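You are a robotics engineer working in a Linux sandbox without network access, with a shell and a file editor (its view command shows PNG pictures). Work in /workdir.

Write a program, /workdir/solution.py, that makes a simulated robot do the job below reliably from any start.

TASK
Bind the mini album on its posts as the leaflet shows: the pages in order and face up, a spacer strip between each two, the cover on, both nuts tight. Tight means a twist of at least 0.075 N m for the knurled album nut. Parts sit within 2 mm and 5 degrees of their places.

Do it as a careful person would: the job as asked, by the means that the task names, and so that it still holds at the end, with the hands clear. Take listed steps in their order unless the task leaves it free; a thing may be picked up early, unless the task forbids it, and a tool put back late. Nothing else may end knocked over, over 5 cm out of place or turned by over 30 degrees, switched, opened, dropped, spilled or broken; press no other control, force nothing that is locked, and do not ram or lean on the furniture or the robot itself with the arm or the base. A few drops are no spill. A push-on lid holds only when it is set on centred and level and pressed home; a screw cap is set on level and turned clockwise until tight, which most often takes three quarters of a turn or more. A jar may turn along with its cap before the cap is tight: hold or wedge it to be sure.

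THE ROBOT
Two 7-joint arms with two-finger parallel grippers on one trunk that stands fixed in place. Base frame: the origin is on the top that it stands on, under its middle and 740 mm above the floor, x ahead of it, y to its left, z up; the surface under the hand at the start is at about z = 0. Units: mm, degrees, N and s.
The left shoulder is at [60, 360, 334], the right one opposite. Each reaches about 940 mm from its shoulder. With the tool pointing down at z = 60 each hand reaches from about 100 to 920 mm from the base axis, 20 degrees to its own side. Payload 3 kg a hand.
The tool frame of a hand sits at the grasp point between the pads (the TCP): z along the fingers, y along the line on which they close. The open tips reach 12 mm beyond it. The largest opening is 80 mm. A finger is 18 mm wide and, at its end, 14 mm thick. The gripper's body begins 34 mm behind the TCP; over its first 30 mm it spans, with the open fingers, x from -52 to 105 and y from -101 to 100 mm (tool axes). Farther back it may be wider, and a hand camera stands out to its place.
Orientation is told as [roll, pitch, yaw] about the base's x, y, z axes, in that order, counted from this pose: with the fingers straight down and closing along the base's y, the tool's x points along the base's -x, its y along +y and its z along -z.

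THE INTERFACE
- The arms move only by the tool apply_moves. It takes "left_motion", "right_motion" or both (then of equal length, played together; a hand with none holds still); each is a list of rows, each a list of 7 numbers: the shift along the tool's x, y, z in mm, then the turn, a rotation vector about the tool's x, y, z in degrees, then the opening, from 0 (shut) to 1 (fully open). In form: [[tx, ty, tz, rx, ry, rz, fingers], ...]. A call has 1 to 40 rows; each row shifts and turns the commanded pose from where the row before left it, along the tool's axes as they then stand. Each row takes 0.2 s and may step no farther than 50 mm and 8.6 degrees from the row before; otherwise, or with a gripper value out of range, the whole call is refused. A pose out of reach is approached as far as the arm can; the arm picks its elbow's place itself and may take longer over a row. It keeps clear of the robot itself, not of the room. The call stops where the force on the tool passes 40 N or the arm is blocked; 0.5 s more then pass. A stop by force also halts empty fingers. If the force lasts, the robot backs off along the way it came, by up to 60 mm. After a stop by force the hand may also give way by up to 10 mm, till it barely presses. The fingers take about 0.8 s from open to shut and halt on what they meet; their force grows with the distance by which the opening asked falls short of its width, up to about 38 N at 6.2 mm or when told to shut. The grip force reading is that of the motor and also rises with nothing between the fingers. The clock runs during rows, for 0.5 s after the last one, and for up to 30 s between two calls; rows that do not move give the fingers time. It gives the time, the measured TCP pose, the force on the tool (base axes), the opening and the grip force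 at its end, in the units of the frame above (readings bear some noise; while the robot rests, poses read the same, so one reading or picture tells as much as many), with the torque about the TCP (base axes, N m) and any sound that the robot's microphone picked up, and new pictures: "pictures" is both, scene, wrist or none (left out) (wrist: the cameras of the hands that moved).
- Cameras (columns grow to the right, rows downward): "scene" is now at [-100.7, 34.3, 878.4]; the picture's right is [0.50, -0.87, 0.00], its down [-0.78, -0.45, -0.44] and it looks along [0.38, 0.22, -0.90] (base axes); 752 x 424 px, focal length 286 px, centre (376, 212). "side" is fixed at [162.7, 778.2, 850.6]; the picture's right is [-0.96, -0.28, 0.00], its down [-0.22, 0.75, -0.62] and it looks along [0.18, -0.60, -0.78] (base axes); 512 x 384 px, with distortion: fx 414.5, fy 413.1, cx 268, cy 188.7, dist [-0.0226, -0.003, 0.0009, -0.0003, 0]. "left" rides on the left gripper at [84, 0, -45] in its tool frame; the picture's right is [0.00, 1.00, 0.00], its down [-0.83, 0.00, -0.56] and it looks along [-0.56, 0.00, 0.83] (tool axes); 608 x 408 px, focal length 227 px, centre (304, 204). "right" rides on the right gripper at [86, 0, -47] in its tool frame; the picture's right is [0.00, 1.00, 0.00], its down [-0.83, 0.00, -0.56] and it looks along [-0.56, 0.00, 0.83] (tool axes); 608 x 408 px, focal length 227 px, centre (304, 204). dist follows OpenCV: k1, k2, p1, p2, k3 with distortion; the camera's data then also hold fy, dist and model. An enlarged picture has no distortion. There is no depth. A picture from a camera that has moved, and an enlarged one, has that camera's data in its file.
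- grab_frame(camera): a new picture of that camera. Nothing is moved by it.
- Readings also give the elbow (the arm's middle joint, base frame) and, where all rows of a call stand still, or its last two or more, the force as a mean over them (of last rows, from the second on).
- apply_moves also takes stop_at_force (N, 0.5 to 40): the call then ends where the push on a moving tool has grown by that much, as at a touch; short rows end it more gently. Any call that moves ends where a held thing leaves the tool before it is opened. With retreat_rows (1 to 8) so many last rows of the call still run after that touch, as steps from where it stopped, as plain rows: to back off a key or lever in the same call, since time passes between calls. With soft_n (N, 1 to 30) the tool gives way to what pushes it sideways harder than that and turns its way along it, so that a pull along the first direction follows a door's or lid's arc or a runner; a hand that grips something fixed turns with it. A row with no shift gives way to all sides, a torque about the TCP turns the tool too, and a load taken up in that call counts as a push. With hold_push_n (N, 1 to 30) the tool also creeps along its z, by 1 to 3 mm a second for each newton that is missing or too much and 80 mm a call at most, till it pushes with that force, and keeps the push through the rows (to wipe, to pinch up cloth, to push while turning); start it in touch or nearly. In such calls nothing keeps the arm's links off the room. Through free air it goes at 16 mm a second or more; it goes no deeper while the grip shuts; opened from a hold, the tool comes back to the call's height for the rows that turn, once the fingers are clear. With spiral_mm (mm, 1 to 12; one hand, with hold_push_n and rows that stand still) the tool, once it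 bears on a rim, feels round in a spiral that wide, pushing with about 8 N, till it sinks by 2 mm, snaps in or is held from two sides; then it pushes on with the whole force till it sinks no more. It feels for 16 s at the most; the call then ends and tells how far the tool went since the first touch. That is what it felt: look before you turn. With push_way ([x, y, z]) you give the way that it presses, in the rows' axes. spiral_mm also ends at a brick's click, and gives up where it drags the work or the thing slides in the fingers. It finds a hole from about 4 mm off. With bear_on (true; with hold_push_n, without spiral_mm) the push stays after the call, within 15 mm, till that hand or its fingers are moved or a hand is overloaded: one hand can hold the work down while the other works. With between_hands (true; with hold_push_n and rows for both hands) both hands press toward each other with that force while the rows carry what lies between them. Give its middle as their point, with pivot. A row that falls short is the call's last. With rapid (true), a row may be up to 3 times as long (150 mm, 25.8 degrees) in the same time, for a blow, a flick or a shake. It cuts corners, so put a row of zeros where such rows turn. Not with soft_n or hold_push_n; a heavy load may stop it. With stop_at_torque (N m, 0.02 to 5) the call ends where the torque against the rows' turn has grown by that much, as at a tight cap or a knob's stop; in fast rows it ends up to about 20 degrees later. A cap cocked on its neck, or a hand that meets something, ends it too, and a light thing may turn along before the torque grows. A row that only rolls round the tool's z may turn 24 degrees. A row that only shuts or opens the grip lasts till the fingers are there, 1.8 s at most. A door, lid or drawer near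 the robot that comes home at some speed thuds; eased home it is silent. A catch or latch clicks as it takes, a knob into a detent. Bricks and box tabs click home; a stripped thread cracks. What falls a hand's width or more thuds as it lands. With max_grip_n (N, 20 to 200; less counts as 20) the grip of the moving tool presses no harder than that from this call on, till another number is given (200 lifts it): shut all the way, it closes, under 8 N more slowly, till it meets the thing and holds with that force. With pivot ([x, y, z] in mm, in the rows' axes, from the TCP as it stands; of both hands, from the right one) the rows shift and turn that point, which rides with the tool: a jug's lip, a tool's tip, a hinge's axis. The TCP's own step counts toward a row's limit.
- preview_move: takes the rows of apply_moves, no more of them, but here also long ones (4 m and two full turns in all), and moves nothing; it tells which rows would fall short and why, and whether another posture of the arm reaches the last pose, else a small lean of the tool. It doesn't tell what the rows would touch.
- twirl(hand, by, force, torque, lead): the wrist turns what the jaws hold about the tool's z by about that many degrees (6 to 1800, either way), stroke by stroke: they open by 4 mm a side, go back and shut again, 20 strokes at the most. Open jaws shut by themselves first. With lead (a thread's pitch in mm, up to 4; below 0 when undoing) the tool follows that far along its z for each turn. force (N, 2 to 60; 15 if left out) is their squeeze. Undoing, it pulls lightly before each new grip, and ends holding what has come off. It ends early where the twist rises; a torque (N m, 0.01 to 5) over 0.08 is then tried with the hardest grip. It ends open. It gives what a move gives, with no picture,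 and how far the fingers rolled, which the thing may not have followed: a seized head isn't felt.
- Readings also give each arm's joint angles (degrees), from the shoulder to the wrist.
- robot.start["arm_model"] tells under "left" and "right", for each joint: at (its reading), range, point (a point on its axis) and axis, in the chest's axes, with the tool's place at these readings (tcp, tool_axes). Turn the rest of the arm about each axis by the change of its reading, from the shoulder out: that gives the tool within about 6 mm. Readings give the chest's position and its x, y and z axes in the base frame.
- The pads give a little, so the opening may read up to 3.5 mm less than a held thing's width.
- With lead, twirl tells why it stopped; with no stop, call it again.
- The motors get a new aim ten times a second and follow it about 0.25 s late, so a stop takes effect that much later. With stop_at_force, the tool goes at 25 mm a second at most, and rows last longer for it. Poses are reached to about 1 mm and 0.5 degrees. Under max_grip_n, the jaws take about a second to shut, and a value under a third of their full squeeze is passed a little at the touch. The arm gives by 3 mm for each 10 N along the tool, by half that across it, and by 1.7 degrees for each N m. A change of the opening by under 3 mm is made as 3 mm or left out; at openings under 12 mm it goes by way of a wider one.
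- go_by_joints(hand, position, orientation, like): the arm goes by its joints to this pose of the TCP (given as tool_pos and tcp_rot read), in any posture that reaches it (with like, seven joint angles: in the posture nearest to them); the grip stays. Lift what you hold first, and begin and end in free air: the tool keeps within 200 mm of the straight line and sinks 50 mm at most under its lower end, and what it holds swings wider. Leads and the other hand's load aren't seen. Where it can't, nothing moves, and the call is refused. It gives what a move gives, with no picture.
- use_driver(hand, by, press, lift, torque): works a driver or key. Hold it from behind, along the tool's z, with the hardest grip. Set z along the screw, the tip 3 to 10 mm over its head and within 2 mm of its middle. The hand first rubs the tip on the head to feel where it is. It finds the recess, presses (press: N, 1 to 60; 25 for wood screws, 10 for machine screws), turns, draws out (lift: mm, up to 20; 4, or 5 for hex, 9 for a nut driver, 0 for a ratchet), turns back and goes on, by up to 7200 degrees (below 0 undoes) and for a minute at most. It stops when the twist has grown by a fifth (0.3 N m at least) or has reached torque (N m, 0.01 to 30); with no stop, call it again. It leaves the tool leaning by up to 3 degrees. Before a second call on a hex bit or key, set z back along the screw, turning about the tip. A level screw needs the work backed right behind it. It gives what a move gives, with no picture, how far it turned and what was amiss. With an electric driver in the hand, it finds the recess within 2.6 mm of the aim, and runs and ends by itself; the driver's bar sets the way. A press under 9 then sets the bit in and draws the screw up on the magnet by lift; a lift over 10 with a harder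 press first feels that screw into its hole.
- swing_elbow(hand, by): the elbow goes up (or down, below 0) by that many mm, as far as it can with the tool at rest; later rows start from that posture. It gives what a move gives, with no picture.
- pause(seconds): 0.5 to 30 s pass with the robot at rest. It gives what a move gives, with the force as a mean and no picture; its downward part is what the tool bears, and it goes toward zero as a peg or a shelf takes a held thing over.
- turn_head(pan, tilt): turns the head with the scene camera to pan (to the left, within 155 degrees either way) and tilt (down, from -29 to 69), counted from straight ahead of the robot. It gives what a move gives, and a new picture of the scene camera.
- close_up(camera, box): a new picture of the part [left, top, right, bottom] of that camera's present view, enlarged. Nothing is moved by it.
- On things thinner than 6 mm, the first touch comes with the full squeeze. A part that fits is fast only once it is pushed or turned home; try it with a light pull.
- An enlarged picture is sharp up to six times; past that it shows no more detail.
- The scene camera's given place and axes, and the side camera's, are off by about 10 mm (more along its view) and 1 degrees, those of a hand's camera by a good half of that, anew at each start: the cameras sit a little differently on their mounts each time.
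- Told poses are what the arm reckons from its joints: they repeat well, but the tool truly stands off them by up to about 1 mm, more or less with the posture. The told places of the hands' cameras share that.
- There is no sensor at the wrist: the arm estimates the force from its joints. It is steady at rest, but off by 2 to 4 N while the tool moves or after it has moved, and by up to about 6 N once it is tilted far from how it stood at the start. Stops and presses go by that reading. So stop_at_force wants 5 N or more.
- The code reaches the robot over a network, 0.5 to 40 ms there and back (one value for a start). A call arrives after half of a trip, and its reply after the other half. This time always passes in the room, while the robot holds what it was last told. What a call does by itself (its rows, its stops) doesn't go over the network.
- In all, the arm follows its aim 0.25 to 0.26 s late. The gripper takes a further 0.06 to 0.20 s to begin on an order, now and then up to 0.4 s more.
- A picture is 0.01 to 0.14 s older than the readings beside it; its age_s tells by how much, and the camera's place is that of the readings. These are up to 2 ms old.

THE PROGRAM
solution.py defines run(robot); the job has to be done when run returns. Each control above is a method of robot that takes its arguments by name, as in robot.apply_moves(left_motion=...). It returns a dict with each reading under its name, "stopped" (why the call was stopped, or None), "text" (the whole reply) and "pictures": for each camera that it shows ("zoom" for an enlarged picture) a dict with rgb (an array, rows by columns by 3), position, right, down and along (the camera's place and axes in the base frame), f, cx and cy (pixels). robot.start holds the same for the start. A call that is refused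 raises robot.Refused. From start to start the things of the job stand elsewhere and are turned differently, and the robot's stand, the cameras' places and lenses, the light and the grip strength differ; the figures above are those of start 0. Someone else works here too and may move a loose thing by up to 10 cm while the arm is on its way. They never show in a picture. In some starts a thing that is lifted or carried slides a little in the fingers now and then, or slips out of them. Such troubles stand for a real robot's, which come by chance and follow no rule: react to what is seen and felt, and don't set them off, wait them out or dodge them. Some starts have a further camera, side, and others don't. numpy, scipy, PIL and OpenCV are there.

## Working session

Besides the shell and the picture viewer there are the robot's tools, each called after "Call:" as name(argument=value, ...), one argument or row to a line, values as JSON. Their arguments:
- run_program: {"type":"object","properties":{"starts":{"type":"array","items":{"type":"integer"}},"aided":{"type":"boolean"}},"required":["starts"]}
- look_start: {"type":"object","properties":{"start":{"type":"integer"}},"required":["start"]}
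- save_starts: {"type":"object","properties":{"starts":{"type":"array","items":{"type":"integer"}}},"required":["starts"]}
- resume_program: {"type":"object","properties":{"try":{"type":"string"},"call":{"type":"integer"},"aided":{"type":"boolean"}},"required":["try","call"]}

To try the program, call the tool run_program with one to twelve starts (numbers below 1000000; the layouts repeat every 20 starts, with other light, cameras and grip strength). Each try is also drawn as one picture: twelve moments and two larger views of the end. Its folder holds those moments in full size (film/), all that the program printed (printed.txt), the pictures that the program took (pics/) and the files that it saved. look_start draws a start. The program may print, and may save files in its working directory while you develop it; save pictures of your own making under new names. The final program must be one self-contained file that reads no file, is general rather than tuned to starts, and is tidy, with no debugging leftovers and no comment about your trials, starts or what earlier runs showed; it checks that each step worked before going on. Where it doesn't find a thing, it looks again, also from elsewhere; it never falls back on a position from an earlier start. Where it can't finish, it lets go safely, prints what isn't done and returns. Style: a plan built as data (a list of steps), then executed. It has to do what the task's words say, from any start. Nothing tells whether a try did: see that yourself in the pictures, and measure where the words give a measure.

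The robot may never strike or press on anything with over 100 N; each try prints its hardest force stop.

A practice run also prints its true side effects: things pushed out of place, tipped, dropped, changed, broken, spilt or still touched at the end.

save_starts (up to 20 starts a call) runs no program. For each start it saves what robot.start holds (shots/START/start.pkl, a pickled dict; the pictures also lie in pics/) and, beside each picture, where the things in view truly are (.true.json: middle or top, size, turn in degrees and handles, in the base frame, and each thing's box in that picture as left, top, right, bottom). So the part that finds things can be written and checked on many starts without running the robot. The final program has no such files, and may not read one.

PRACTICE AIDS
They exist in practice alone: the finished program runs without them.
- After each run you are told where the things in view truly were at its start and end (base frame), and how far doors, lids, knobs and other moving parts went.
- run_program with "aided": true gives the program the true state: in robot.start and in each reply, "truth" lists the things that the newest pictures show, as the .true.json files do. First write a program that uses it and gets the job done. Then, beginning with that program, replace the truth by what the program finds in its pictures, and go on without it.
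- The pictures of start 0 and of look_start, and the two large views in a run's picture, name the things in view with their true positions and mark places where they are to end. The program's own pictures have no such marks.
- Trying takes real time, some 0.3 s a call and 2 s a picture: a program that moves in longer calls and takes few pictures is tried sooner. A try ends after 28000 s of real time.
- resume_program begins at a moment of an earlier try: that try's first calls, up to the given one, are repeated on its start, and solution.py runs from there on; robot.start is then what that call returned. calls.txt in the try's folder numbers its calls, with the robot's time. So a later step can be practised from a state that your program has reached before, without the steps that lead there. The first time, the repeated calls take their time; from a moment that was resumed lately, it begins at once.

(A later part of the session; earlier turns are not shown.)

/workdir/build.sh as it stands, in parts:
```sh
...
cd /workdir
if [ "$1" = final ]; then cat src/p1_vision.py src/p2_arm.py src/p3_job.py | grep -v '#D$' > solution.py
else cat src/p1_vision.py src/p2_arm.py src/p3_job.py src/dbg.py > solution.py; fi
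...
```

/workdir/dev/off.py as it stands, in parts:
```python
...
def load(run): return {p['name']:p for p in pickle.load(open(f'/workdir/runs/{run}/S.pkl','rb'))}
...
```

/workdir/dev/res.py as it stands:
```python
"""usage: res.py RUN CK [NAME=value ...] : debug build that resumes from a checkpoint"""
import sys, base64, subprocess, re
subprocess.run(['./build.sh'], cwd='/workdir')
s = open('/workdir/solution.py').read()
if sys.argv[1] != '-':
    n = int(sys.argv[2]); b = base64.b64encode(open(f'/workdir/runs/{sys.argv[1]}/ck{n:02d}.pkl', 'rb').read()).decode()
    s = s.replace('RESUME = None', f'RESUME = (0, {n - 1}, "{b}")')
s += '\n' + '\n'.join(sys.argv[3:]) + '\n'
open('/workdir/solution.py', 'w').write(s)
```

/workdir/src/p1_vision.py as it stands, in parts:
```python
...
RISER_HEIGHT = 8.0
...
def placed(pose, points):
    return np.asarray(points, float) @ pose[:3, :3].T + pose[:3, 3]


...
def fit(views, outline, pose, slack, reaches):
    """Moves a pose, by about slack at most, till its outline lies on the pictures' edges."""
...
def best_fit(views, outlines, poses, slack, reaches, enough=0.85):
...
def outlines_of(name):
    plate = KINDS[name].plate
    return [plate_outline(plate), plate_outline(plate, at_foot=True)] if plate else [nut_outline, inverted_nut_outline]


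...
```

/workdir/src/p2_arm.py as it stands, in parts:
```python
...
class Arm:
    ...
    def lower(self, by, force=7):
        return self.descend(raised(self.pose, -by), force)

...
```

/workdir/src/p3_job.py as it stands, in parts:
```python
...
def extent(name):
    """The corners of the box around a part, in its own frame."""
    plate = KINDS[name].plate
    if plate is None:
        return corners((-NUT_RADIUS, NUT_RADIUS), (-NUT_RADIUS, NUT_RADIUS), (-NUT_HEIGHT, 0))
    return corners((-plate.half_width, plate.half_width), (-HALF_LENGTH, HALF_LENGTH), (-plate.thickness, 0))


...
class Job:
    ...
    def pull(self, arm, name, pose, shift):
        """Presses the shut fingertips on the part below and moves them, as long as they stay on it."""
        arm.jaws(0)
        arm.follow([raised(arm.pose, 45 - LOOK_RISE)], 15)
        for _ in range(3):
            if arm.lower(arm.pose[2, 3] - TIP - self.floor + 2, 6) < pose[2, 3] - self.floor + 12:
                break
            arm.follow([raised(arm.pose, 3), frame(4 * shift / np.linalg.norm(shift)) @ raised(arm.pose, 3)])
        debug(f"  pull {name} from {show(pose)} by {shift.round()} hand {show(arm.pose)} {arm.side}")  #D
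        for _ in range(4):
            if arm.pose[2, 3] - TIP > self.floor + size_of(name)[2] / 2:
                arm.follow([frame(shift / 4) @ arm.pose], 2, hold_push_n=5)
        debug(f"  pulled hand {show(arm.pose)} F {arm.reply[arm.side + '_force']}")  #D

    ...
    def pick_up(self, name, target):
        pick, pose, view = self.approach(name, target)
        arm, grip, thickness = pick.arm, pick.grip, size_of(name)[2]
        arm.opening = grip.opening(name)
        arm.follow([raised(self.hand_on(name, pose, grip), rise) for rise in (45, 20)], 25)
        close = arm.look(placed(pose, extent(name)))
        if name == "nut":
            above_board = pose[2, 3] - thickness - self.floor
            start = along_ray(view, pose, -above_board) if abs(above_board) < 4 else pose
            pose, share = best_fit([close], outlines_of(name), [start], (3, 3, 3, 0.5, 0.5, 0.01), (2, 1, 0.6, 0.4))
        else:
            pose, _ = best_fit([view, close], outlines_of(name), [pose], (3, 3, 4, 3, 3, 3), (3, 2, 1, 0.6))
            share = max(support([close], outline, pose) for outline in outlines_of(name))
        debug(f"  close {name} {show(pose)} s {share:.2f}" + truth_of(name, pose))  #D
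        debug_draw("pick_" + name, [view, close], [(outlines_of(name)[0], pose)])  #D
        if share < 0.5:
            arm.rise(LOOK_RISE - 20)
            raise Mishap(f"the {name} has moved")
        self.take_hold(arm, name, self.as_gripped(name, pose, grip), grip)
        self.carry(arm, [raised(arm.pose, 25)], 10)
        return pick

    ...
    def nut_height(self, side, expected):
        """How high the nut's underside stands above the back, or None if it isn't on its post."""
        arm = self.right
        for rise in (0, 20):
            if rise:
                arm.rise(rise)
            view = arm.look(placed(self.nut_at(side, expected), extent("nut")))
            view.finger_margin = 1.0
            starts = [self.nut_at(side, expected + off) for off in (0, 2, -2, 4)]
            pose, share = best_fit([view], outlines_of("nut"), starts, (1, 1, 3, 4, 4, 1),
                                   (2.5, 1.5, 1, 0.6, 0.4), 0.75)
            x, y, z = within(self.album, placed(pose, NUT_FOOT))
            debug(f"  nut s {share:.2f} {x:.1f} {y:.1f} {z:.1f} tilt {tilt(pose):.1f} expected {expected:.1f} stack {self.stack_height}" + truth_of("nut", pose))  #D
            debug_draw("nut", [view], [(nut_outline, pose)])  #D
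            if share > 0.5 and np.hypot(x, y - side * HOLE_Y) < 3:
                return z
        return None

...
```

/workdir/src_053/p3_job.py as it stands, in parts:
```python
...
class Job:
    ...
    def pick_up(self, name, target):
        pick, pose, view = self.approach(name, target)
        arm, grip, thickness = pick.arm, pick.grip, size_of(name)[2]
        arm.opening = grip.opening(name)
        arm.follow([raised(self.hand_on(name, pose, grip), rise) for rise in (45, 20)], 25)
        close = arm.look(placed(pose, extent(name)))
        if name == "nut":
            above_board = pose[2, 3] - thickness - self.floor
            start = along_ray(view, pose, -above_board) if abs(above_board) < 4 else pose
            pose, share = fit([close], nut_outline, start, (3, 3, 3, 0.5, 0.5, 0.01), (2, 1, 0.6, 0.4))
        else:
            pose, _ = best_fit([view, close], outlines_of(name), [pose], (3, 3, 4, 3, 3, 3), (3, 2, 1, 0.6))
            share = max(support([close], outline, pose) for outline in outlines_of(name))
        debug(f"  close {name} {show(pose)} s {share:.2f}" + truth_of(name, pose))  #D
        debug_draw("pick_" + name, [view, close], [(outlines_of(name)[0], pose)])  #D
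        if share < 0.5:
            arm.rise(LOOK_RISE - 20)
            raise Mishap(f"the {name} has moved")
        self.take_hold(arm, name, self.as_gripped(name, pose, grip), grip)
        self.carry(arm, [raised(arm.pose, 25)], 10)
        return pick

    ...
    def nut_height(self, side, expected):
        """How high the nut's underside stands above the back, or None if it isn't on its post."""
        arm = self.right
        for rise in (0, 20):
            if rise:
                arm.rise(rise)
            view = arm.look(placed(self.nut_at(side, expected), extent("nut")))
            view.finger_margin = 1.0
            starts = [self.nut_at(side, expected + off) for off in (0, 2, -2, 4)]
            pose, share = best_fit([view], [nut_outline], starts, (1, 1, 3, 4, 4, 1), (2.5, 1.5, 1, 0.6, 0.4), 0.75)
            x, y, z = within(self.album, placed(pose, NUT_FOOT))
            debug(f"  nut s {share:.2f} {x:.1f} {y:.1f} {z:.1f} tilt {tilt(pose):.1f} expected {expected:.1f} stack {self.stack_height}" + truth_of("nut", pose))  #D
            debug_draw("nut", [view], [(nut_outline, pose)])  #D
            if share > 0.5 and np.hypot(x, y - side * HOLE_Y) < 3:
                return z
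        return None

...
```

```bash
cd /workdir && grep -v "    view\|  gap\|by joints\|again 2\|posts \[" runs/055_start41006/log.txt | cut -c1-250 | head -90
```

```text
Step 18: screw the second nut tight   [1285s]
  t 1364 1359
  seen nut: [295.2 234.0 14.3] h0.0 t0.4
  look nut [302.3 233.9 32.3] h-0.0 t0.1  TRUE [295.0, 233.0, 12.0] y-90.0 t180 z[6.0, 18.0]
  Trying again: no grip fits the nut where it lies   [1301s]
  choice ('right', True, 0.0, 4.0, 0.0, 135.0, 0.0) [59.2, 39.8, 13.0, 98.7, -12.3, 42.7, -11.8]
  look nut [295.3 233.1 16.5] h-0.0 t0.5  TRUE [295.0, 233.0, 12.0] y-90.0 t180 z[6.0, 18.0]
  look nut [302.2 233.4 32.3] h-0.0 t0.3  TRUE [295.0, 233.0, 12.0] y-90.0 t180 z[6.0, 18.0]
  Trying again: no grip fits the nut where it lies   [1321s]
  choice ('right', True, 0.0, 4.0, 0.0, 135.0, 0.0) [60.8, 39.5, 11.1, 98.6, -10.8, 43.1, -12.3]
  look nut [297.8 231.2 20.6] h-0.0 t0.1  TRUE [295.0, 233.0, 12.0] y-90.0 t180 z[6.0, 18.0]
  choice ('right', True, 0.0, 4.0, 0.0, 135.0, 0.0) [48.7, 36.2, 20.3, 106.1, -18.2, 40.8, -55.9]
  close nut [296.3 233.8 15.8] h-0.0 t0.1 s 0.20  TRUE [342.0, 259.0, 12.0] y-102.0 t180 z[6.0, 18.0]
    drawn d000
  Trying again: the nut has moved   [1336s]
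  look nut [341.4 260.5 14.5] h0.0 t0.2  TRUE [342.0, 259.0, 12.0] y-102.0 t180 z[6.0, 18.0]
  Trying again: no grip fits the nut where it lies   [1352s]
  choice ('right', True, 0.0, 4.0, 0.0, 135.0, 0.0) [60.7, 39.5, 11.2, 98.9, -10.5, 42.5, -13.1]
  look nut [333.8 268.0 4.4] h-0.0 t1.0  TRUE [342.0, 259.0, 12.0] y-102.0 t180 z[6.0, 18.0]
  choice ('right', True, 0.0, 4.0, 0.0, 135.0, 0.0) [49.2, 43.4, 18.9, 95.3, -18.8, 44.4, -58.0]
  close nut [332.9 268.7 3.4] h-0.0 t0.9 s 0.22  TRUE [342.0, 259.0, 12.0] y-102.0 t180 z[6.0, 18.0]
    drawn d001
  Trying again: the nut has moved   [1363s]
  choice ('right', True, 0.0, 4.0, 0.0, 180.0, 0.0) [59.3, 39.6, 12.7, 99.0, -11.7, 42.7, -12.0]
  Trying again: the nut is not where it was   [1372s]
  seen nut: [342.5 260.4 13.0] h-0.0 t0.2
  choice ('right', True, 0.0, 4.0, 0.0, 135.0, 0.0) [48.8, 26.5, 12.5, 86.8, 16.1, 80.4, 56.1]
  look nut [343.7 258.6 18.4] h-0.0 t0.2  TRUE [342.0, 259.0, 12.0] y-102.0 t180 z[6.0, 18.0]
  choice ('right', True, 0.0, 4.0, 0.0, 135.0, 0.0) [42.9, 45.6, 26.4, 94.3, -26.0, 46.4, -54.3]
  close nut [342.6 259.2 18.9] h-0.0 t0.2 s 0.95  TRUE [342.0, 259.0, 12.0] y-102.0 t180 z[6.0, 18.0]
    drawn d002
  grip overlap 7.8 width 18.1 hand [342.3 259.5 23.1] h134.9 t0.5
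  held nut s 0.91 change [ 0.44  0.12  0.15 -0.39 -0.03 -0.02] at [250.1 311.6 73.3] h25.2 t0.7  TRUE [250.0, 311.0, 67.0] y-77.0 t180 z[60.0, 73.0]
    drawn d003
  held nut s 0.94 change [ 0.01  0.03  0.08 -0.02  0.08 -0.  ] at [248.7 311.9 70.4] h25.2 t0.6  TRUE [248.0, 312.0, 64.0] y-77.0 t180 z[57.0, 70.0]
    drawn d004
  nut down [248.9 311.8 61.4] h25.3 t0.9 post [249.  311.9  66.1]
  twirl [247.6 311.9 66.0] h160.0 t0.8 w 28.6 ', tilt: [30.5, 63.8]\nfingers rolled: 360.0\nstrokes: 7' T [-0.2, 0.06, -0.07]
  nut s 0.47 0.5 39.9 42.5 tilt 5.6 expected 41.2 stack 35.0  TRUE [248.0, 311.0, 52.0] y-65.0 t179 z[46.0, 58.0]
    drawn d005
  nut s 0.86 -0.8 39.7 35.9 tilt 0.4 expected 41.2 stack 35.0  TRUE [248.0, 311.0, 52.0] y-65.0 t179 z[46.0, 58.0]
    drawn d006
  twirl [247.8 311.2 64.2] h129.7 t0.4 w 28.6 ', tilt: [30.5, 63.8]\nfingers rolled: 450.0\nstrokes: 8' T [0.0, 0.26, -0.1]
  twirl [247.8 310.6 65.0] h149.0 t0.5 w 28.8 ', tilt: [30.5, 63.8]\nfingers rolled: 270.0\nstrokes: 6' T [0.04, 0.08, -0.09]
  nut s 0.99 -0.8 38.9 36.0 tilt 0.4 expected 35.0 stack 35.0  TRUE [248.0, 311.0, 52.0] y-65.0 t179 z[46.0, 58.0]
    drawn d007
  twirl [249.2 311.6 62.8] h168.5 t0.2 w 28.8 ', tilt: [30.5, 63.8]\nfingers rolled: 260.0\nstrokes: 9' T [0.11, -0.03, -0.11]
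  twirl [249.2 311.6 62.8] h168.5 t0.2 w 17.6 ', tilt: [30.5, 63.8]\nfingers rolled: 0.0\nstrokes: 0\nstopped: the arm has no room for the strokes' T [0.11, -0.01, -0.12]
  twirl [248.6 310.3 63.9] h164.3 t0.4 w 28.8 ', tilt: [30.5, 63.8]\nfingers rolled: 280.0\nstrokes: 9' T [-0.01, 0.03, -0.16]
  twirl [248.8 310.9 64.3] h-166.6 t0.8 w 28.6 ', tilt: [30.5, 63.8]\nfingers rolled: 180.0\nstrokes: 7' T [-0.15, 0.06, -0.06]
  nut s 0.94 -0.2 39.9 35.6 tilt 0.5 expected 35.0 stack 35.0  TRUE [248.0, 311.0, 52.0] y-60.0 t179 z[46.0, 58.0]
    drawn d008
  twirl [248.9 311.6 62.6] h160.0 t0.3 w 17.6 ', tilt: [30.5, 63.8]\nfingers rolled: 0.0\nstrokes: 0\nstopped: the arm has no room for the strokes' T [0.04, 0.04, -0.09]
  twirl [249.0 311.3 63.4] h164.5 t0.5 w 29.0 ', tilt: [30.5, 63.8]\nfingers rolled: 280.0\nstrokes: 9' T [-0.13, 0.19, -0.09]
  twirl [249.0 311.3 63.4] h164.5 t0.5 w 18.1 ', tilt: [30.5, 63.8]\nfingers rolled: 0.0\nstrokes: 0\nstopped: the arm has no room for the strokes' T [-0.13, 0.2, -0.09]
  twirl [248.4 309.3 64.1] h160.8 t0.3 w 28.6 ', tilt: [30.5, 63.8]\nfingers rolled: 250.0\nstrokes: 8' T [-0.22, 0.19, -0.1]
  twirl [248.8 308.9 64.6] h150.3 t0.4 w 28.6 ', tilt: [30.5, 63.8]\nfingers rolled: 190.0\nstrokes: 4' T [-0.14, 0.11, -0.02]
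  nut s 0.96 -0.1 38.0 35.4 tilt 0.8 expected 35.0 stack 35.0  TRUE [249.0, 309.0, 52.0] y-75.0 t179 z[46.0, 58.0]
    drawn d009
  twirl [247.5 311.2 62.7] h159.9 t0.1 w 28.8 ', tilt: [30.5, 63.8]\nfingers rolled: 360.0\nstrokes: 7' T [-0.01, 0.18, -0.07]
  nut s 0.96 -0.8 39.1 35.8 tilt 0.5 expected 35.0 stack 35.0  TRUE [248.0, 311.0, 52.0] y-72.0 t179 z[46.0, 58.0]
    drawn d010
  twirl [249.3 312.4 62.3] h159.1 t0.7 w 29.0 ', tilt: [30.5, 63.8]\nfingers rolled: 240.0\nstrokes: 8' T [-0.2, 0.17, 0.04]
  twirl [249.4 311.6 63.2] h158.8 t1.0 w 29.0 ', tilt: [30.5, 63.8]\nfingers rolled: 120.0\nstrokes: 3' T [-0.14, 0.15, 0.0]
  nut s 0.99 -0.2 40.1 35.7 tilt 0.6 expected 35.0 stack 35.0  TRUE [248.0, 312.0, 52.0] y-80.0 t179 z[46.0, 58.0]
    drawn d011
  twirl [249.2 311.4 64.3] h159.6 t0.3 w 29.0 ', tilt: [30.5, 63.8]\nfingers rolled: 360.0\nstrokes: 7' T [0.15, 0.25, -0.13]
  nut s 0.99 -0.7 39.9 35.8 tilt 0.6 expected 35.0 stack 35.0  TRUE [248.0, 311.0, 52.0] y-81.0 t179 z[46.0, 58.0]
    drawn d012
  twirl [248.7 311.3 63.2] h159.1 t0.3 w 29.0 ', tilt: [30.5, 63.8]\nfingers rolled: 360.0\nstrokes: 7' T [0.05, 0.21, -0.07]
  nut s 0.97 -0.7 39.8 35.7 tilt 0.5 expected 35.0 stack 35.0  TRUE [248.0, 311.0, 52.0] y-85.0 t179 z[46.0, 58.0]
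    drawn d013
  twirl [248.8 310.7 62.6] h138.8 t0.8 w 28.8 ', tilt: [30.5, 63.8]\nfingers rolled: 480.0\nstrokes: 8' T [0.04, 0.23, -0.07]
  twirl [248.8 311.0 63.1] h-171.7 t0.4 w 28.8 ', tilt: [30.5, 63.8]\nfingers rolled: 240.0\nstrokes: 6' T [-0.04, 0.29, -0.01]
  nut s 0.94 -0.1 39.7 35.3 tilt 0.7 expected 35.0 stack 35.0  TRUE [249.0, 311.0, 52.0] y-90.0 t179 z[46.0, 58.0]
    drawn d014
  twirl [249.1 311.3 62.4] h159.7 t0.2 w 28.8 ', tilt: [30.5, 63.8]\nfingers rolled: 360.0\nstrokes: 7' T [-0.07, 0.2, 0.0]
  nut s 0.99 -0.2 39.8 35.6 tilt 0.7 expected 35.0 stack 35.0  TRUE [249.0, 311.0, 52.0] y-92.0 t179 z[46.0, 58.0]
    drawn d015
Stopped: the nut does not come tight   [4462s]
Not done: screw the second nut tight; make sure the first nut is still tight; clear the hands   [4462s]
```

```bash
cd /workdir && cp src_053/p1_vision.py src/p1_vision.py && python3 - <<'E'
def sub(p, pairs):
    s=open(p).read()
    for a,b in pairs:
        assert s.count(a)==1,(s.count(a),a)
        s=s.replace(a,b)
    open(p,'w').write(s)
sub('src/p3_job.py',[(b,a) for a,b in [
('pose, share = fit([close], nut_outline, start, (3, 3, 3, 0.5, 0.5, 0.01), (2, 1, 0.6, 0.4))','pose, share = best_fit([close], outlines_of(name), [start], (3, 3, 3, 0.5, 0.5, 0.01), (2, 1, 0.6, 0.4))'),
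('pose, share = best_fit([view], [nut_outline], starts, (1, 1, 3, 4, 4, 1), (2.5, 1.5, 1, 0.6, 0.4), 0.75)','pose, share = best_fit([view], outlines_of("nut"), starts, (1, 1, 3, 4, 4, 1),\n                                   (2.5, 1.5, 1, 0.6, 0.4), 0.75)'),
]])
E
diff -r src_053 src; grep -v "    view\|  gap\|by joints\|drawn" runs/053_start41019/log.txt | cut -c1-170 | sed -n '/Step 16/,/Step 17/p' | head -70
```

```text
diff -r src_053/dbg.py src/dbg.py
22c22
<     if not s.startswith('Step') and 'again: INJ' not in s: builtins.print(s)
---
>     if not s.startswith('Step') and 'again: the INJ' not in s: builtins.print(s)
111c111
<         raise Slip(f'INJ {name}')
---
>         raise Slip(f'INJ {name}', last)
diff -r src_053/p2_arm.py src/p2_arm.py
76c76,80
<     """A part has left the fingers."""
---
>     """A part has left the fingers, which last had it at that pose."""
> 
>     def __init__(self, name, pose):
>         super().__init__(f"the {name} slipped out of the fingers")
>         self.pose = pose
diff -r src_053/p3_job.py src/p3_job.py
184,185c184,186
<         """Lifts the hand high enough to go by its joints, aslant where it can't rise straight."""
<         for ahead in (0, 40, 40, 40):
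---
>         """Lifts the hand high enough to go by its joints, aslant and turning where it can't rise straight."""
>         arm.follow([at_least(arm.pose, self.floor + 170)], 15, stop_at_force=10)
>         for ahead, turn in product((0, 50, 100), (0, -40, 40)):
188,189c189,193
<             arm.follow([frame((ahead, 0, 0)) @ at_least(arm.pose, self.floor + 170)], 15, stop_at_force=10)
<         if arm.pose[2, 3] < self.floor + 150:
---
>             goal = tool_frame((arm.pose[0, 3] + ahead, arm.pose[1, 3], self.floor + 170),
>                               (0, 0, heading(arm.pose) + turn))
>             if self.clear(arm, [arm.pose, goal]) and arm.preview([goal])[0]:
>                 arm.follow([goal], 15, stop_at_force=10)
>         if arm.pose[2, 3] < self.floor + 105:
382c386,387
<             costs.update({Grip(0, TIP - 1, lean, yaw, on_trinket=True): 2.0 if yaw % 180 else 1.0
---
>             reluctance = 1 if self.bad_spots else 6
>             costs.update({Grip(0, TIP - 1, lean, yaw, on_trinket=True): reluctance + yaw % 180 / 90
407,408c412,414
<     def free_rests(self, name):
<         taken = [pose for poses in self.known.values() for pose in poses]
---
>     def free_rests(self, name, own=None):
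>         """Where a part of that kind can be laid down. The part at the pose own is not in its own way."""
>         taken = [pose for poses in self.known.values() for pose in poses if pose is not own]
417c423,425
<         rests = sorted(self.free_rests(name), key=lambda rest: np.linalg.norm(rest[:2, 3] - (350, 0)))[:2]
---
>         rests = [raised(rest, size_of(name)[2]) for rest in self.free_rests(name, own=self.known[name][0])]
>         rests = sorted((rest for rest in rests if not near(rest, pose, 10, 20)),
>                        key=lambda rest: np.linalg.norm(rest[:2, 3] - (350, 0)))[:2]
423c431
<                     goals = target(load) if direct else [rest @ frame((0, 0, size_of(name)[2]), (0, 0, yaw)) @ grip.pose
---
>                     goals = target(load) if direct else [rest @ frame(rpy=(0, 0, yaw)) @ grip.pose
458c466,467
<                 self.pull_free(name, pose)
---
>                 if self.over_album(name, pose, margin=25) or not self.known[name]:
>                     self.pull_free(name, pose)
480c489
<         """Shifts that may free a part and keep it on the board: away from the album, or along its own length."""
---
>         """Shifts that may free a part and keep it on the board: away from the album, to a rest, or lengthwise."""
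485,486c494,497
<         ways = [away] * int(self.over_album(name, pose, margin=55)) + [along, -along]
<         ends = np.clip(pose[:2, 3] + PULL * np.array(ways), self.board.low + 16, self.board.high - 16)
---
>         ends = [pose[:2, 3] + PULL * away] * int(self.over_album(name, pose, margin=55))
>         ends += [rest[:2, 3] for rest in self.free_rests(name) if near(rest, pose, PULL)]
>         ends += [pose[:2, 3] + PULL * way for way in (along, -along)]
>         ends = np.clip(ends, self.board.low + 16, self.board.high - 16)
562,564c573,583
<         """Shuts the fingers on a part, if they get far enough down beside it."""
<         arm.settle(raised(pose @ grip.pose, 13), 0.5 if name == "nut" else 1.0, 1.0)
<         flat = name != "nut" and pose[2, 3] - size_of(name)[2] < self.floor + 2.5
---
>         """Shuts the fingers on a part, if they get far enough down beside it.
> 
>         They go down to the board where it lies on that, and stop short of a page that it may lie on.
>         """
>         hand, thickness = pose @ grip.pose, size_of(name)[2]
>         arm.settle(at_least(raised(hand, 13), self.floor + TIP + 16), 0.5 if name == "nut" else 1.0, 1.0)
>         gap = pose[2, 3] - thickness - self.floor
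>         if name != "nut" and gap < 2.5:
>             hand = raised(hand, -1.5)
>         elif KINDS[name].plate in (PAGE, COVER) and tilt(pose) < 2.5 and abs(gap - RISER_HEIGHT) > 1.8:
>             hand = at_least(hand, self.floor + gap + TIP + 0.4)
566c585
<             arm.descend(raised(pose @ grip.pose, -1.5 * flat))
---
>             arm.descend(hand)
607c626
<         raise Slip(f"the {name} slipped out of the fingers")
---
>         raise Slip(name, last)
771,772c790,792
<         except Slip:
<             if self.top_part(name) is None:
---
>         except Slip as slip:
>             over_posts = np.linalg.norm(slip.pose[:2, 3] - self.seat(name)[:2, 3]) < 15
>             if not over_posts or self.top_part(name) is None:
831c851
<         if share < 0.55 or np.hypot(x, y) > 3.5 or not -2 < hang < POST_HEIGHT - self.stack_height - 2:
---
>         if share < 0.63 or np.hypot(x, y) > 3.5 or not -2 < hang < POST_HEIGHT - self.stack_height - 2:
Step 16: put on the cover   [1275s]
  t 946 439
  choice ('right', True, 0.0, 6.5, 0.0, 90.0, 0.0) [28.4, 18.5, 31.5, 140.0, -22.1, 25.4, -11.3]
  look cover [374.7 -119.8 18.4] h-0.0 t0.0  TRUE [375.0, -120.0, 16.0] y-90.0 t0 z[14.0, 18.0]
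  choice ('right', True, 0.0, 6.5, 0.0, 90.0, 0.0) [4.3, 7.6, 30.4, 156.1, -12.2, 17.8, -43.9]
  close cover [374.7 -120.0 18.5] h-0.0 t0.3 s 0.99  TRUE [375.0, -120.0, 16.0] y-90.0 t0 z[14.0, 18.0]
  grip overlap 5.3 width 52.6 hand [374.8 -120.1 25.3] h90.2 t0.2
  INJECT drop cover at 248 of 330
  fell to [213.8 -7.7 39.1] h-0.2 t27.6  TRUE [214.0, -7.0, 37.0] y-90.0 t27 z[6.0, 67.0]
  top cover s 0.70 off [-0.34  0.11 -3.63] tilt 0.5  TRUE [214.0, -7.0, 37.0] y-90.0 t27 z[6.0, 67.0]
  Trying again: INJ cover   [1310s]
  choice ('left', False, 0.0, 5.0, 0.0, 90.0, 0.0) [-43.4, -28.4, -0.3, 152.0, -0.3, 56.4, 1.2]
  Trying again: the cover is not where it was   [1328s]
  again 2 s 0.70 moved [-0.4  0.3  0.8  0.1  0.  -0.3]
  posts [247.8 70.8 11.3] h-0.0 t0.0 s 0.87  TRUE [229.0, 71.0, 30.0] y-90.0 t0 z[6.0, 53.0]
  seen cover: [214.3 -7.6 40.4] h-0.3 t28.1
  choice ('left', False, 0.0, 5.0, 0.0, 90.0, 0.0) [-43.7, -28.6, -0.1, 152.3, -0.1, 56.2, 1.1]
  look cover [245.1 122.4 19.7] h-173.6 t10.2  TRUE [214.0, -7.0, 37.0] y-90.0 t27 z[6.0, 67.0]
  choice ('left', False, -50.0, 5.0, 0.0, -90.0, 0.0) [67.1, 13.2, 3.7, 137.1, -12.5, 56.9, -190.3]
  Trying again: the cover is not where it was   [1375s]
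  again 2 s 0.67 moved [-0.4 -0.1  0.6  0.2  0.  -0.2]
  seen cover: [214.3 -7.4 39.4] h-0.2 t27.6
  choice ('left', False, 0.0, 5.0, 0.0, 90.0, 0.0) [-43.8, -28.6, -0.1, 152.2, -0.1, 56.5, 1.2]
  Trying again: the cover is not where it was   [1414s]
  again 2 s 0.71 moved [-0.4 -0.   0.7  0.2  0.1 -0.2]
  posts [247.6 70.7 11.3] h-0.1 t0.0 s 0.88  TRUE [229.0, 71.0, 30.0] y-90.0 t0 z[6.0, 53.0]
  seen cover: [214.3 -7.4 39.8] h-0.3 t27.8
  choice ('left', False, 0.0, 5.0, 0.0, 90.0, 0.0) [-43.7, -28.6, -0.3, 152.3, -0.1, 56.2, 0.9]
  Trying again: the cover is not where it was   [1453s]
  again 2 s 0.71 moved [-0.3  0.2  0.4  0.2  0.1 -0.1]
  posts [247.7 70.8 11.3] h-0.0 t0.0 s 0.86  TRUE [229.0, 71.0, 30.0] y-90.0 t0 z[6.0, 53.0]
  seen cover: [214.2 -7.6 39.2] h-0.2 t27.6
  choice ('left', False, 0.0, 5.0, 0.0, 90.0, 0.0) [-44.1, -28.6, 0.2, 152.3, 0.1, 56.1, 1.1]
  Trying again: the cover is not where it was   [1495s]
  again 2 s 0.71 moved [-0.2  0.   0.5  0.2  0.1 -0.2]
  posts [247.8 70.8 11.3] h-0.1 t0.0 s 0.89  TRUE [229.0, 71.0, 30.0] y-90.0 t0 z[6.0, 53.0]
  seen cover: [214.5 -7.4 39.6] h-0.3 t27.8
  choice ('left', False, 0.0, 5.0, 0.0, 90.0, 0.0) [-43.8, -28.6, -0.2, 152.3, -0.1, 56.1, 1.2]
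  look cover [247.2 143.6 37.8] h5.3 t16.2  TRUE [214.0, -7.0, 37.0] y-90.0 t27 z[6.0, 67.0]
  choice ('left', False, -50.0, 5.0, 0.0, 90.0, 0.0) [68.5, 12.9, 2.6, 137.4, -11.8, 56.7, -190.6]
  look cover [213.4 -7.2 34.0] h-0.4 t27.5  TRUE [214.0, -7.0, 37.0] y-90.0 t27 z[6.0, 67.0]
  choice ('left', False, -50.0, 5.0, -10.0, -90.0, 0.0) [-43.9, -28.6, -0.1, 152.3, 0.1, 56.2, 0.9]
  look cover [213.3 -6.9 36.6] h-0.3 t27.3  TRUE [214.0, -7.0, 37.0] y-90.0 t27 z[6.0, 67.0]
  close cover [213.3 -6.8 36.4] h-0.4 t27.3 s 0.94  TRUE [214.0, -7.0, 37.0] y-90.0 t27 z[6.0, 67.0]
    stopped left [213.1 -53.5 20.4] h-90.6 t17.3 w 67.9: stopped in row 5 (left hand): the force on the tool changed by as much as was asked; the commanded pose now li
  grip overlap 5.6 width 53.0 hand [213.0 -53.5 20.4] h-90.6 t17.3
  held cover s 0.70 change [-1.12  0.3   0.82 -0.02  0.56 -0.34] at [375.2 -117.5 43.2] h-0.2 t0.5  TRUE [375.0, -117.0, 43.0] y-90.0 t0 z[41.0, 45.0]
    stopped left [375.2 -167.6 23.0] h-89.9 t10.0 w 53.0: stopped in row 8 (left hand): the force on the tool changed by as much as was asked; the commanded pose now li
  choice ('right', True, 0.0, 6.5, 0.0, 90.0, 0.0) [54.1, 9.5, -0.8, 114.2, 0.0, 56.3, 8.3]
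  look cover [374.0 -118.7 18.7] h-0.1 t0.1  TRUE [374.0, -119.0, 16.0] y-90.0 t0 z[14.0, 18.0]
  choice ('right', True, 0.0, 6.5, 0.0, 90.0, 0.0) [41.0, 7.4, -3.1, 156.5, 2.3, 16.1, -54.3]
  close cover [374.1 -118.7 18.2] h-0.1 t0.2 s 1.00  TRUE [374.0, -119.0, 16.0] y-90.0 t0 z[14.0, 18.0]
  grip overlap 6.3 width 52.6 hand [373.9 -118.9 24.1] h90.0 t0.3
  INJECT drop cover at 279 of 329
  fell to [214.0 24.6 46.6] h-0.3 t0.6  TRUE [214.0, 25.0, 44.0] y-90.0 t0 z[42.0, 47.0]
  top cover s 0.57 off [ 0.13 -0.1  -3.31] tilt 1.8  TRUE [214.0, 25.0, 44.0] y-90.0 t0 z[42.0, 47.0]
  Trying again: INJ cover   [1641s]
  choice ('right', True, -28.0, 6.5, 0.0, 90.0, 0.0) [59.5, 15.6, 3.1, 140.3, -1.8, 24.3, -25.8]
  look cover [213.9 24.4 46.6] h-0.3 t0.4  TRUE [214.0, 25.0, 44.0] y-90.0 t0 z[42.0, 47.0]
  choice ('right', True, -28.0, 6.5, 0.0, 90.0, 0.0) [60.7, 0.2, 5.9, 158.5, 0.1, 21.2, -23.3]
  close cover [213.7 24.5 46.5] h-0.3 t0.5 s 0.94  TRUE [214.0, 25.0, 44.0] y-90.0 t0 z[42.0, 47.0]
  grip overlap 5.9 width 52.6 hand [213.9 -3.4 52.5] h89.8 t0.0
  held cover s 0.99 change [ 0.11  0.19 -0.3   0.42 -0.12 -0.18] at [229.5 71.3 67.0] h-0.3 t0.6  TRUE [230.0, 71.0, 65.0] y-90.0 t1 z[62.0, 67.0]
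  held cover s 0.98 change [-0.64  0.16  0.28  0.03 -0.07  0.02] at [229.0 71.0 53.2] h0.2 t0.1  TRUE [229.0, 71.0, 51.0] y-90.0 t0 z[49.0, 53.0]
  engaged [[-0.2, -39.6, 38.1], [-0.6, 40.4, 37.9]] F [0.3, -1.5, 0.3]
    stopped right [230.1 43.6 54.8] h89.8 t0.5 w 52.6: stopped in row 3 (right hand): the force on the tool changed by as much as was asked; the commanded pose now l
  lowered gap 2.2 F [0.8, -0.2, 0.5]
  top cover s 0.95 off [0.46 0.05 0.47] tilt 0.5  TRUE [230.0, 71.0, 44.0] y-90.0 t1 z[42.0, 47.0]
  posts [247.9 70.4 11.3] h-0.0 t0.0 s 0.83  TRUE [230.0, 71.0, 30.0] y-90.0 t0 z[6.0, 53.0]
Step 17: screw the first nut tight   [1692s]
```

```bash
cd /workdir && for s in 41017 41018; do echo == $s; grep -v "    view\|  gap\|by joints\|drawn" runs/053_start$s/log.txt | cut -c1-230 | grep -B14 -A6 "place to lay"; done; echo; grep -B6 -A5 "passed its limit" runs/053_start41007/log.txt | grep -v "    view\|drawn"| cut -c1-260
```

```text
== 41017
  INJECT drop spacer at 167 of 247
  fell to [233.2 147.3 42.0] h-0.0 t14.2  TRUE [234.0, 150.0, 34.0] y91.0 t24 z[6.0, 61.0]
  top spacer s 0.74 off [-0.22  0.17 -3.47] tilt 0.7  TRUE [249.0, 221.0, 30.0] y90.0 t0 z[28.0, 32.0]
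  Trying again: INJ spacer   [1296s]
  choice ('left', False, 0.0, 5.0, 0.0, 90.0, 0.0) [-43.8, -28.4, -0.3, 152.2, 0.2, 56.2, 0.7]
  look spacer [232.2 148.6 36.0] h0.9 t23.9  TRUE [234.0, 150.0, 34.0] y91.0 t24 z[6.0, 61.0]
  choice ('left', False, -43.0, 5.0, 0.0, -90.0, 0.0) [-43.8, -28.5, -0.3, 152.1, 0.0, 56.6, 0.9]
  look spacer [231.8 148.7 35.8] h0.9 t24.6  TRUE [234.0, 150.0, 34.0] y91.0 t24 z[6.0, 61.0]
  close spacer [231.8 148.5 35.7] h0.9 t24.6 s 0.92  TRUE [234.0, 150.0, 34.0] y91.0 t24 z[6.0, 61.0]
  grip overlap 7.0 width 16.2 hand [232.5 106.9 22.3] h-89.5 t24.7
  held spacer s 0.97 change [-1.48  1.   -0.22 -0.15  0.07 -0.23] at [288.4 31.7 43.3] h-0.2 t0.3  TRUE [290.0, 32.0, 41.0] y89.0 t1 z[38.0, 44.0]
    stopped left [291.9 -12.9 26.5] h-90.0 t0.4 w 16.2: stopped in row 5 (left hand): the force on the tool changed by as much as was asked; the commanded pose now li
    stopped left [291.9 -12.9 26.5] h-90.0 t0.4 w 16.2: stopped in row 2 (left hand): the force on the tool changed by as much as was asked; the commanded pose now li
    stopped left [291.9 -12.8 26.5] h-90.0 t0.4 w 16.2: stopped in row 2 (left hand): the force on the tool changed by as much as was asked; the commanded pose now li
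  Trying again: the place to lay it down is taken   [1356s]
  held spacer s 0.94 change [-0.36 -0.08  0.17  0.02 -0.31  0.15] at [289.5 30.3 43.4] h-0.1 t0.2  TRUE [292.0, 31.0, 41.0] y90.0 t0 z[39.0, 43.0]
    stopped left [292.1 -11.3 26.4] h-89.9 t0.1 w 16.1: stopped in row 5 (left hand): the force on the tool changed by as much as was asked; the commanded pose now li
    stopped left [292.2 -11.6 26.4] h-89.9 t0.1 w 16.1: stopped in row 2 (left hand): the force on the tool changed by as much as was asked; the commanded pose now li
    stopped left [292.0 -11.7 26.4] h-89.9 t0.1 w 16.1: stopped in row 2 (left hand): the force on the tool changed by as much as was asked; the commanded pose now li
  held spacer s 0.95 change [0.54 0.38 0.13 0.05 0.46 0.12] at [206.6 30.6 43.0] h-0.3 t0.7  TRUE [208.0, 31.0, 41.0] y89.0 t0 z[38.0, 43.0]
    stopped left [206.8 -13.4 26.5] h-90.3 t0.5 w 16.1: stopped in row 5 (left hand): the force on the tool changed by as much as was asked; the commanded pose now li
== 41018
  fell to [247.1 78.6 17.4] h-11.1 t15.9  TRUE [247.0, 78.0, 14.0] y79.0 t18 z[6.0, 23.0]
  top spacer s 0.67 off [ 0.1   0.36 -3.38] tilt 0.9  TRUE [249.0, 221.0, 23.0] y90.0 t0 z[21.0, 25.0]
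  Trying again: INJ spacer   [812s]
  choice ('left', False, 0.0, 5.0, 0.0, 90.0, 0.0) [-44.1, -28.7, 0.1, 152.2, 0.1, 56.4, 1.0]
  look spacer [247.3 77.1 16.8] h-11.9 t17.6  TRUE [247.0, 78.0, 14.0] y79.0 t18 z[6.0, 23.0]
  choice ('left', False, 43.0, 5.0, 0.0, 90.0, 0.0) [-43.5, -28.5, -0.5, 152.1, -0.1, 56.5, 1.0]
  look spacer [246.8 77.5 16.6] h-11.9 t17.2  TRUE [247.0, 78.0, 14.0] y79.0 t18 z[6.0, 23.0]
  close spacer [247.0 77.4 17.2] h-11.9 t17.4 s 1.00  TRUE [247.0, 78.0, 14.0] y79.0 t18 z[6.0, 23.0]
    stopped left [256.1 119.6 18.9] h77.8 t4.1 w 31.3: stopped in row 5 (left hand): the force on the tool changed by as much as was asked; the commanded pose now li
  grip overlap 4.9 width 16.2 hand [256.1 119.6 18.9] h77.8 t4.1
  held spacer s 0.91 change [ 0.67 -0.38  1.56  0.4  16.09 -0.94] at [290.6 31.0 44.9] h-1.1 t15.8  TRUE [290.0, 32.0, 43.0] y90.0 t16 z[38.0, 47.0]
    stopped left [286.2 74.4 32.0] h91.2 t15.6 w 16.2: stopped in row 3 (left hand): the force on the tool changed by as much as was asked; the commanded pose now li
    stopped left [286.3 74.5 32.0] h91.2 t15.6 w 16.2: stopped in row 2 (left hand): the force on the tool changed by as much as was asked; the commanded pose now li
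    stopped left [286.0 74.6 32.0] h91.2 t15.6 w 16.2: stopped in row 2 (left hand): the force on the tool changed by as much as was asked; the commanded pose now li
  Trying again: the place to lay it down is taken   [863s]
  held spacer s 1.00 change [-0.13  0.25  0.17 -0.02  0.03 -0.09] at [290.5 31.2 43.4] h0.2 t0.3  TRUE [291.0, 32.0, 41.0] y91.0 t0 z[39.0, 44.0]
    stopped left [286.6 74.7 32.2] h90.7 t16.3 w 16.2: stopped in row 3 (left hand): the force on the tool changed by as much as was asked; the commanded pose now li
    stopped left [286.5 74.8 32.2] h90.7 t16.3 w 16.2: stopped in row 2 (left hand): the force on the tool changed by as much as was asked; the commanded pose now li
    stopped left [286.4 74.8 32.1] h90.7 t16.3 w 16.2: stopped in row 2 (left hand): the force on the tool changed by as much as was asked; the commanded pose now li
  held spacer s 0.95 change [ 0.26 -0.1  -0.13 -0.08  0.13 -0.06] at [371.4 409.9 42.2] h-0.1 t0.6  TRUE [372.0, 411.0, 40.0] y91.0 t1 z[38.0, 42.0]
    stopped left [368.0 453.3 31.4] h90.9 t16.4 w 16.2: stopped in row 3 (left hand): the force on the tool changed by as much as was asked; the commanded pose now li

  look yellow [262.6 126.9 33.3] h1.2 t5.6  TRUE [263.0, 127.0, 34.0] y-89.0 t6 z[24.0, 43.0]
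  choice ('right', True, 28.0, 7.5, 0.0, 90.0, 0.0) [56.2, 21.0, 11.5, 131.0, -5.7, 22.8, -19.3]
  close yellow [262.6 127.0 33.2] h1.2 t5.6 s 1.00  TRUE [263.0, 127.0, 34.0] y-89.0 t6 z[24.0, 43.0]
    stopped right [260.6 155.0 45.1] h91.1 t5.6 w 64.1: stopped in row 1 (right hand): the force on the tool passed its limit at 40 N (the readings are from after the
  grip overlap 3.2 width 64.1 hand [260.6 155.0 45.1] h91.1 t5.6
  Trying again: the fingers did not get hold of the yellow   [851s]
  again 2 s 0.72 moved [1.4 0.7 0.1 0.2 0.  0. ]
```

```bash
cd /workdir && python3 - <<'E'
p='src/p3_job.py'; s=open(p).read()
a='''        for _ in range(3):
            lowest = placed(arm.pose @ arm.load.pose, extent(name))[:, 2].min()
            if arm.lower(lowest - self.floor + 2, 6) < RISER_HEIGHT + 4.5:
'''
b='''        leeway = 9 if name == "spacer" else 4.5
        for _ in range(3):
            lowest = placed(arm.pose @ arm.load.pose, extent(name))[:, 2].min()
            if arm.lower(lowest - self.floor + 2, 6) < RISER_HEIGHT + leeway:
'''
assert a in s
open(p,'w').write(s.replace(a,b))
E
python3 dev/res.py - 0 QUICK=True RANDOM_DROPS=True
```

```text
1974 solution.py
```

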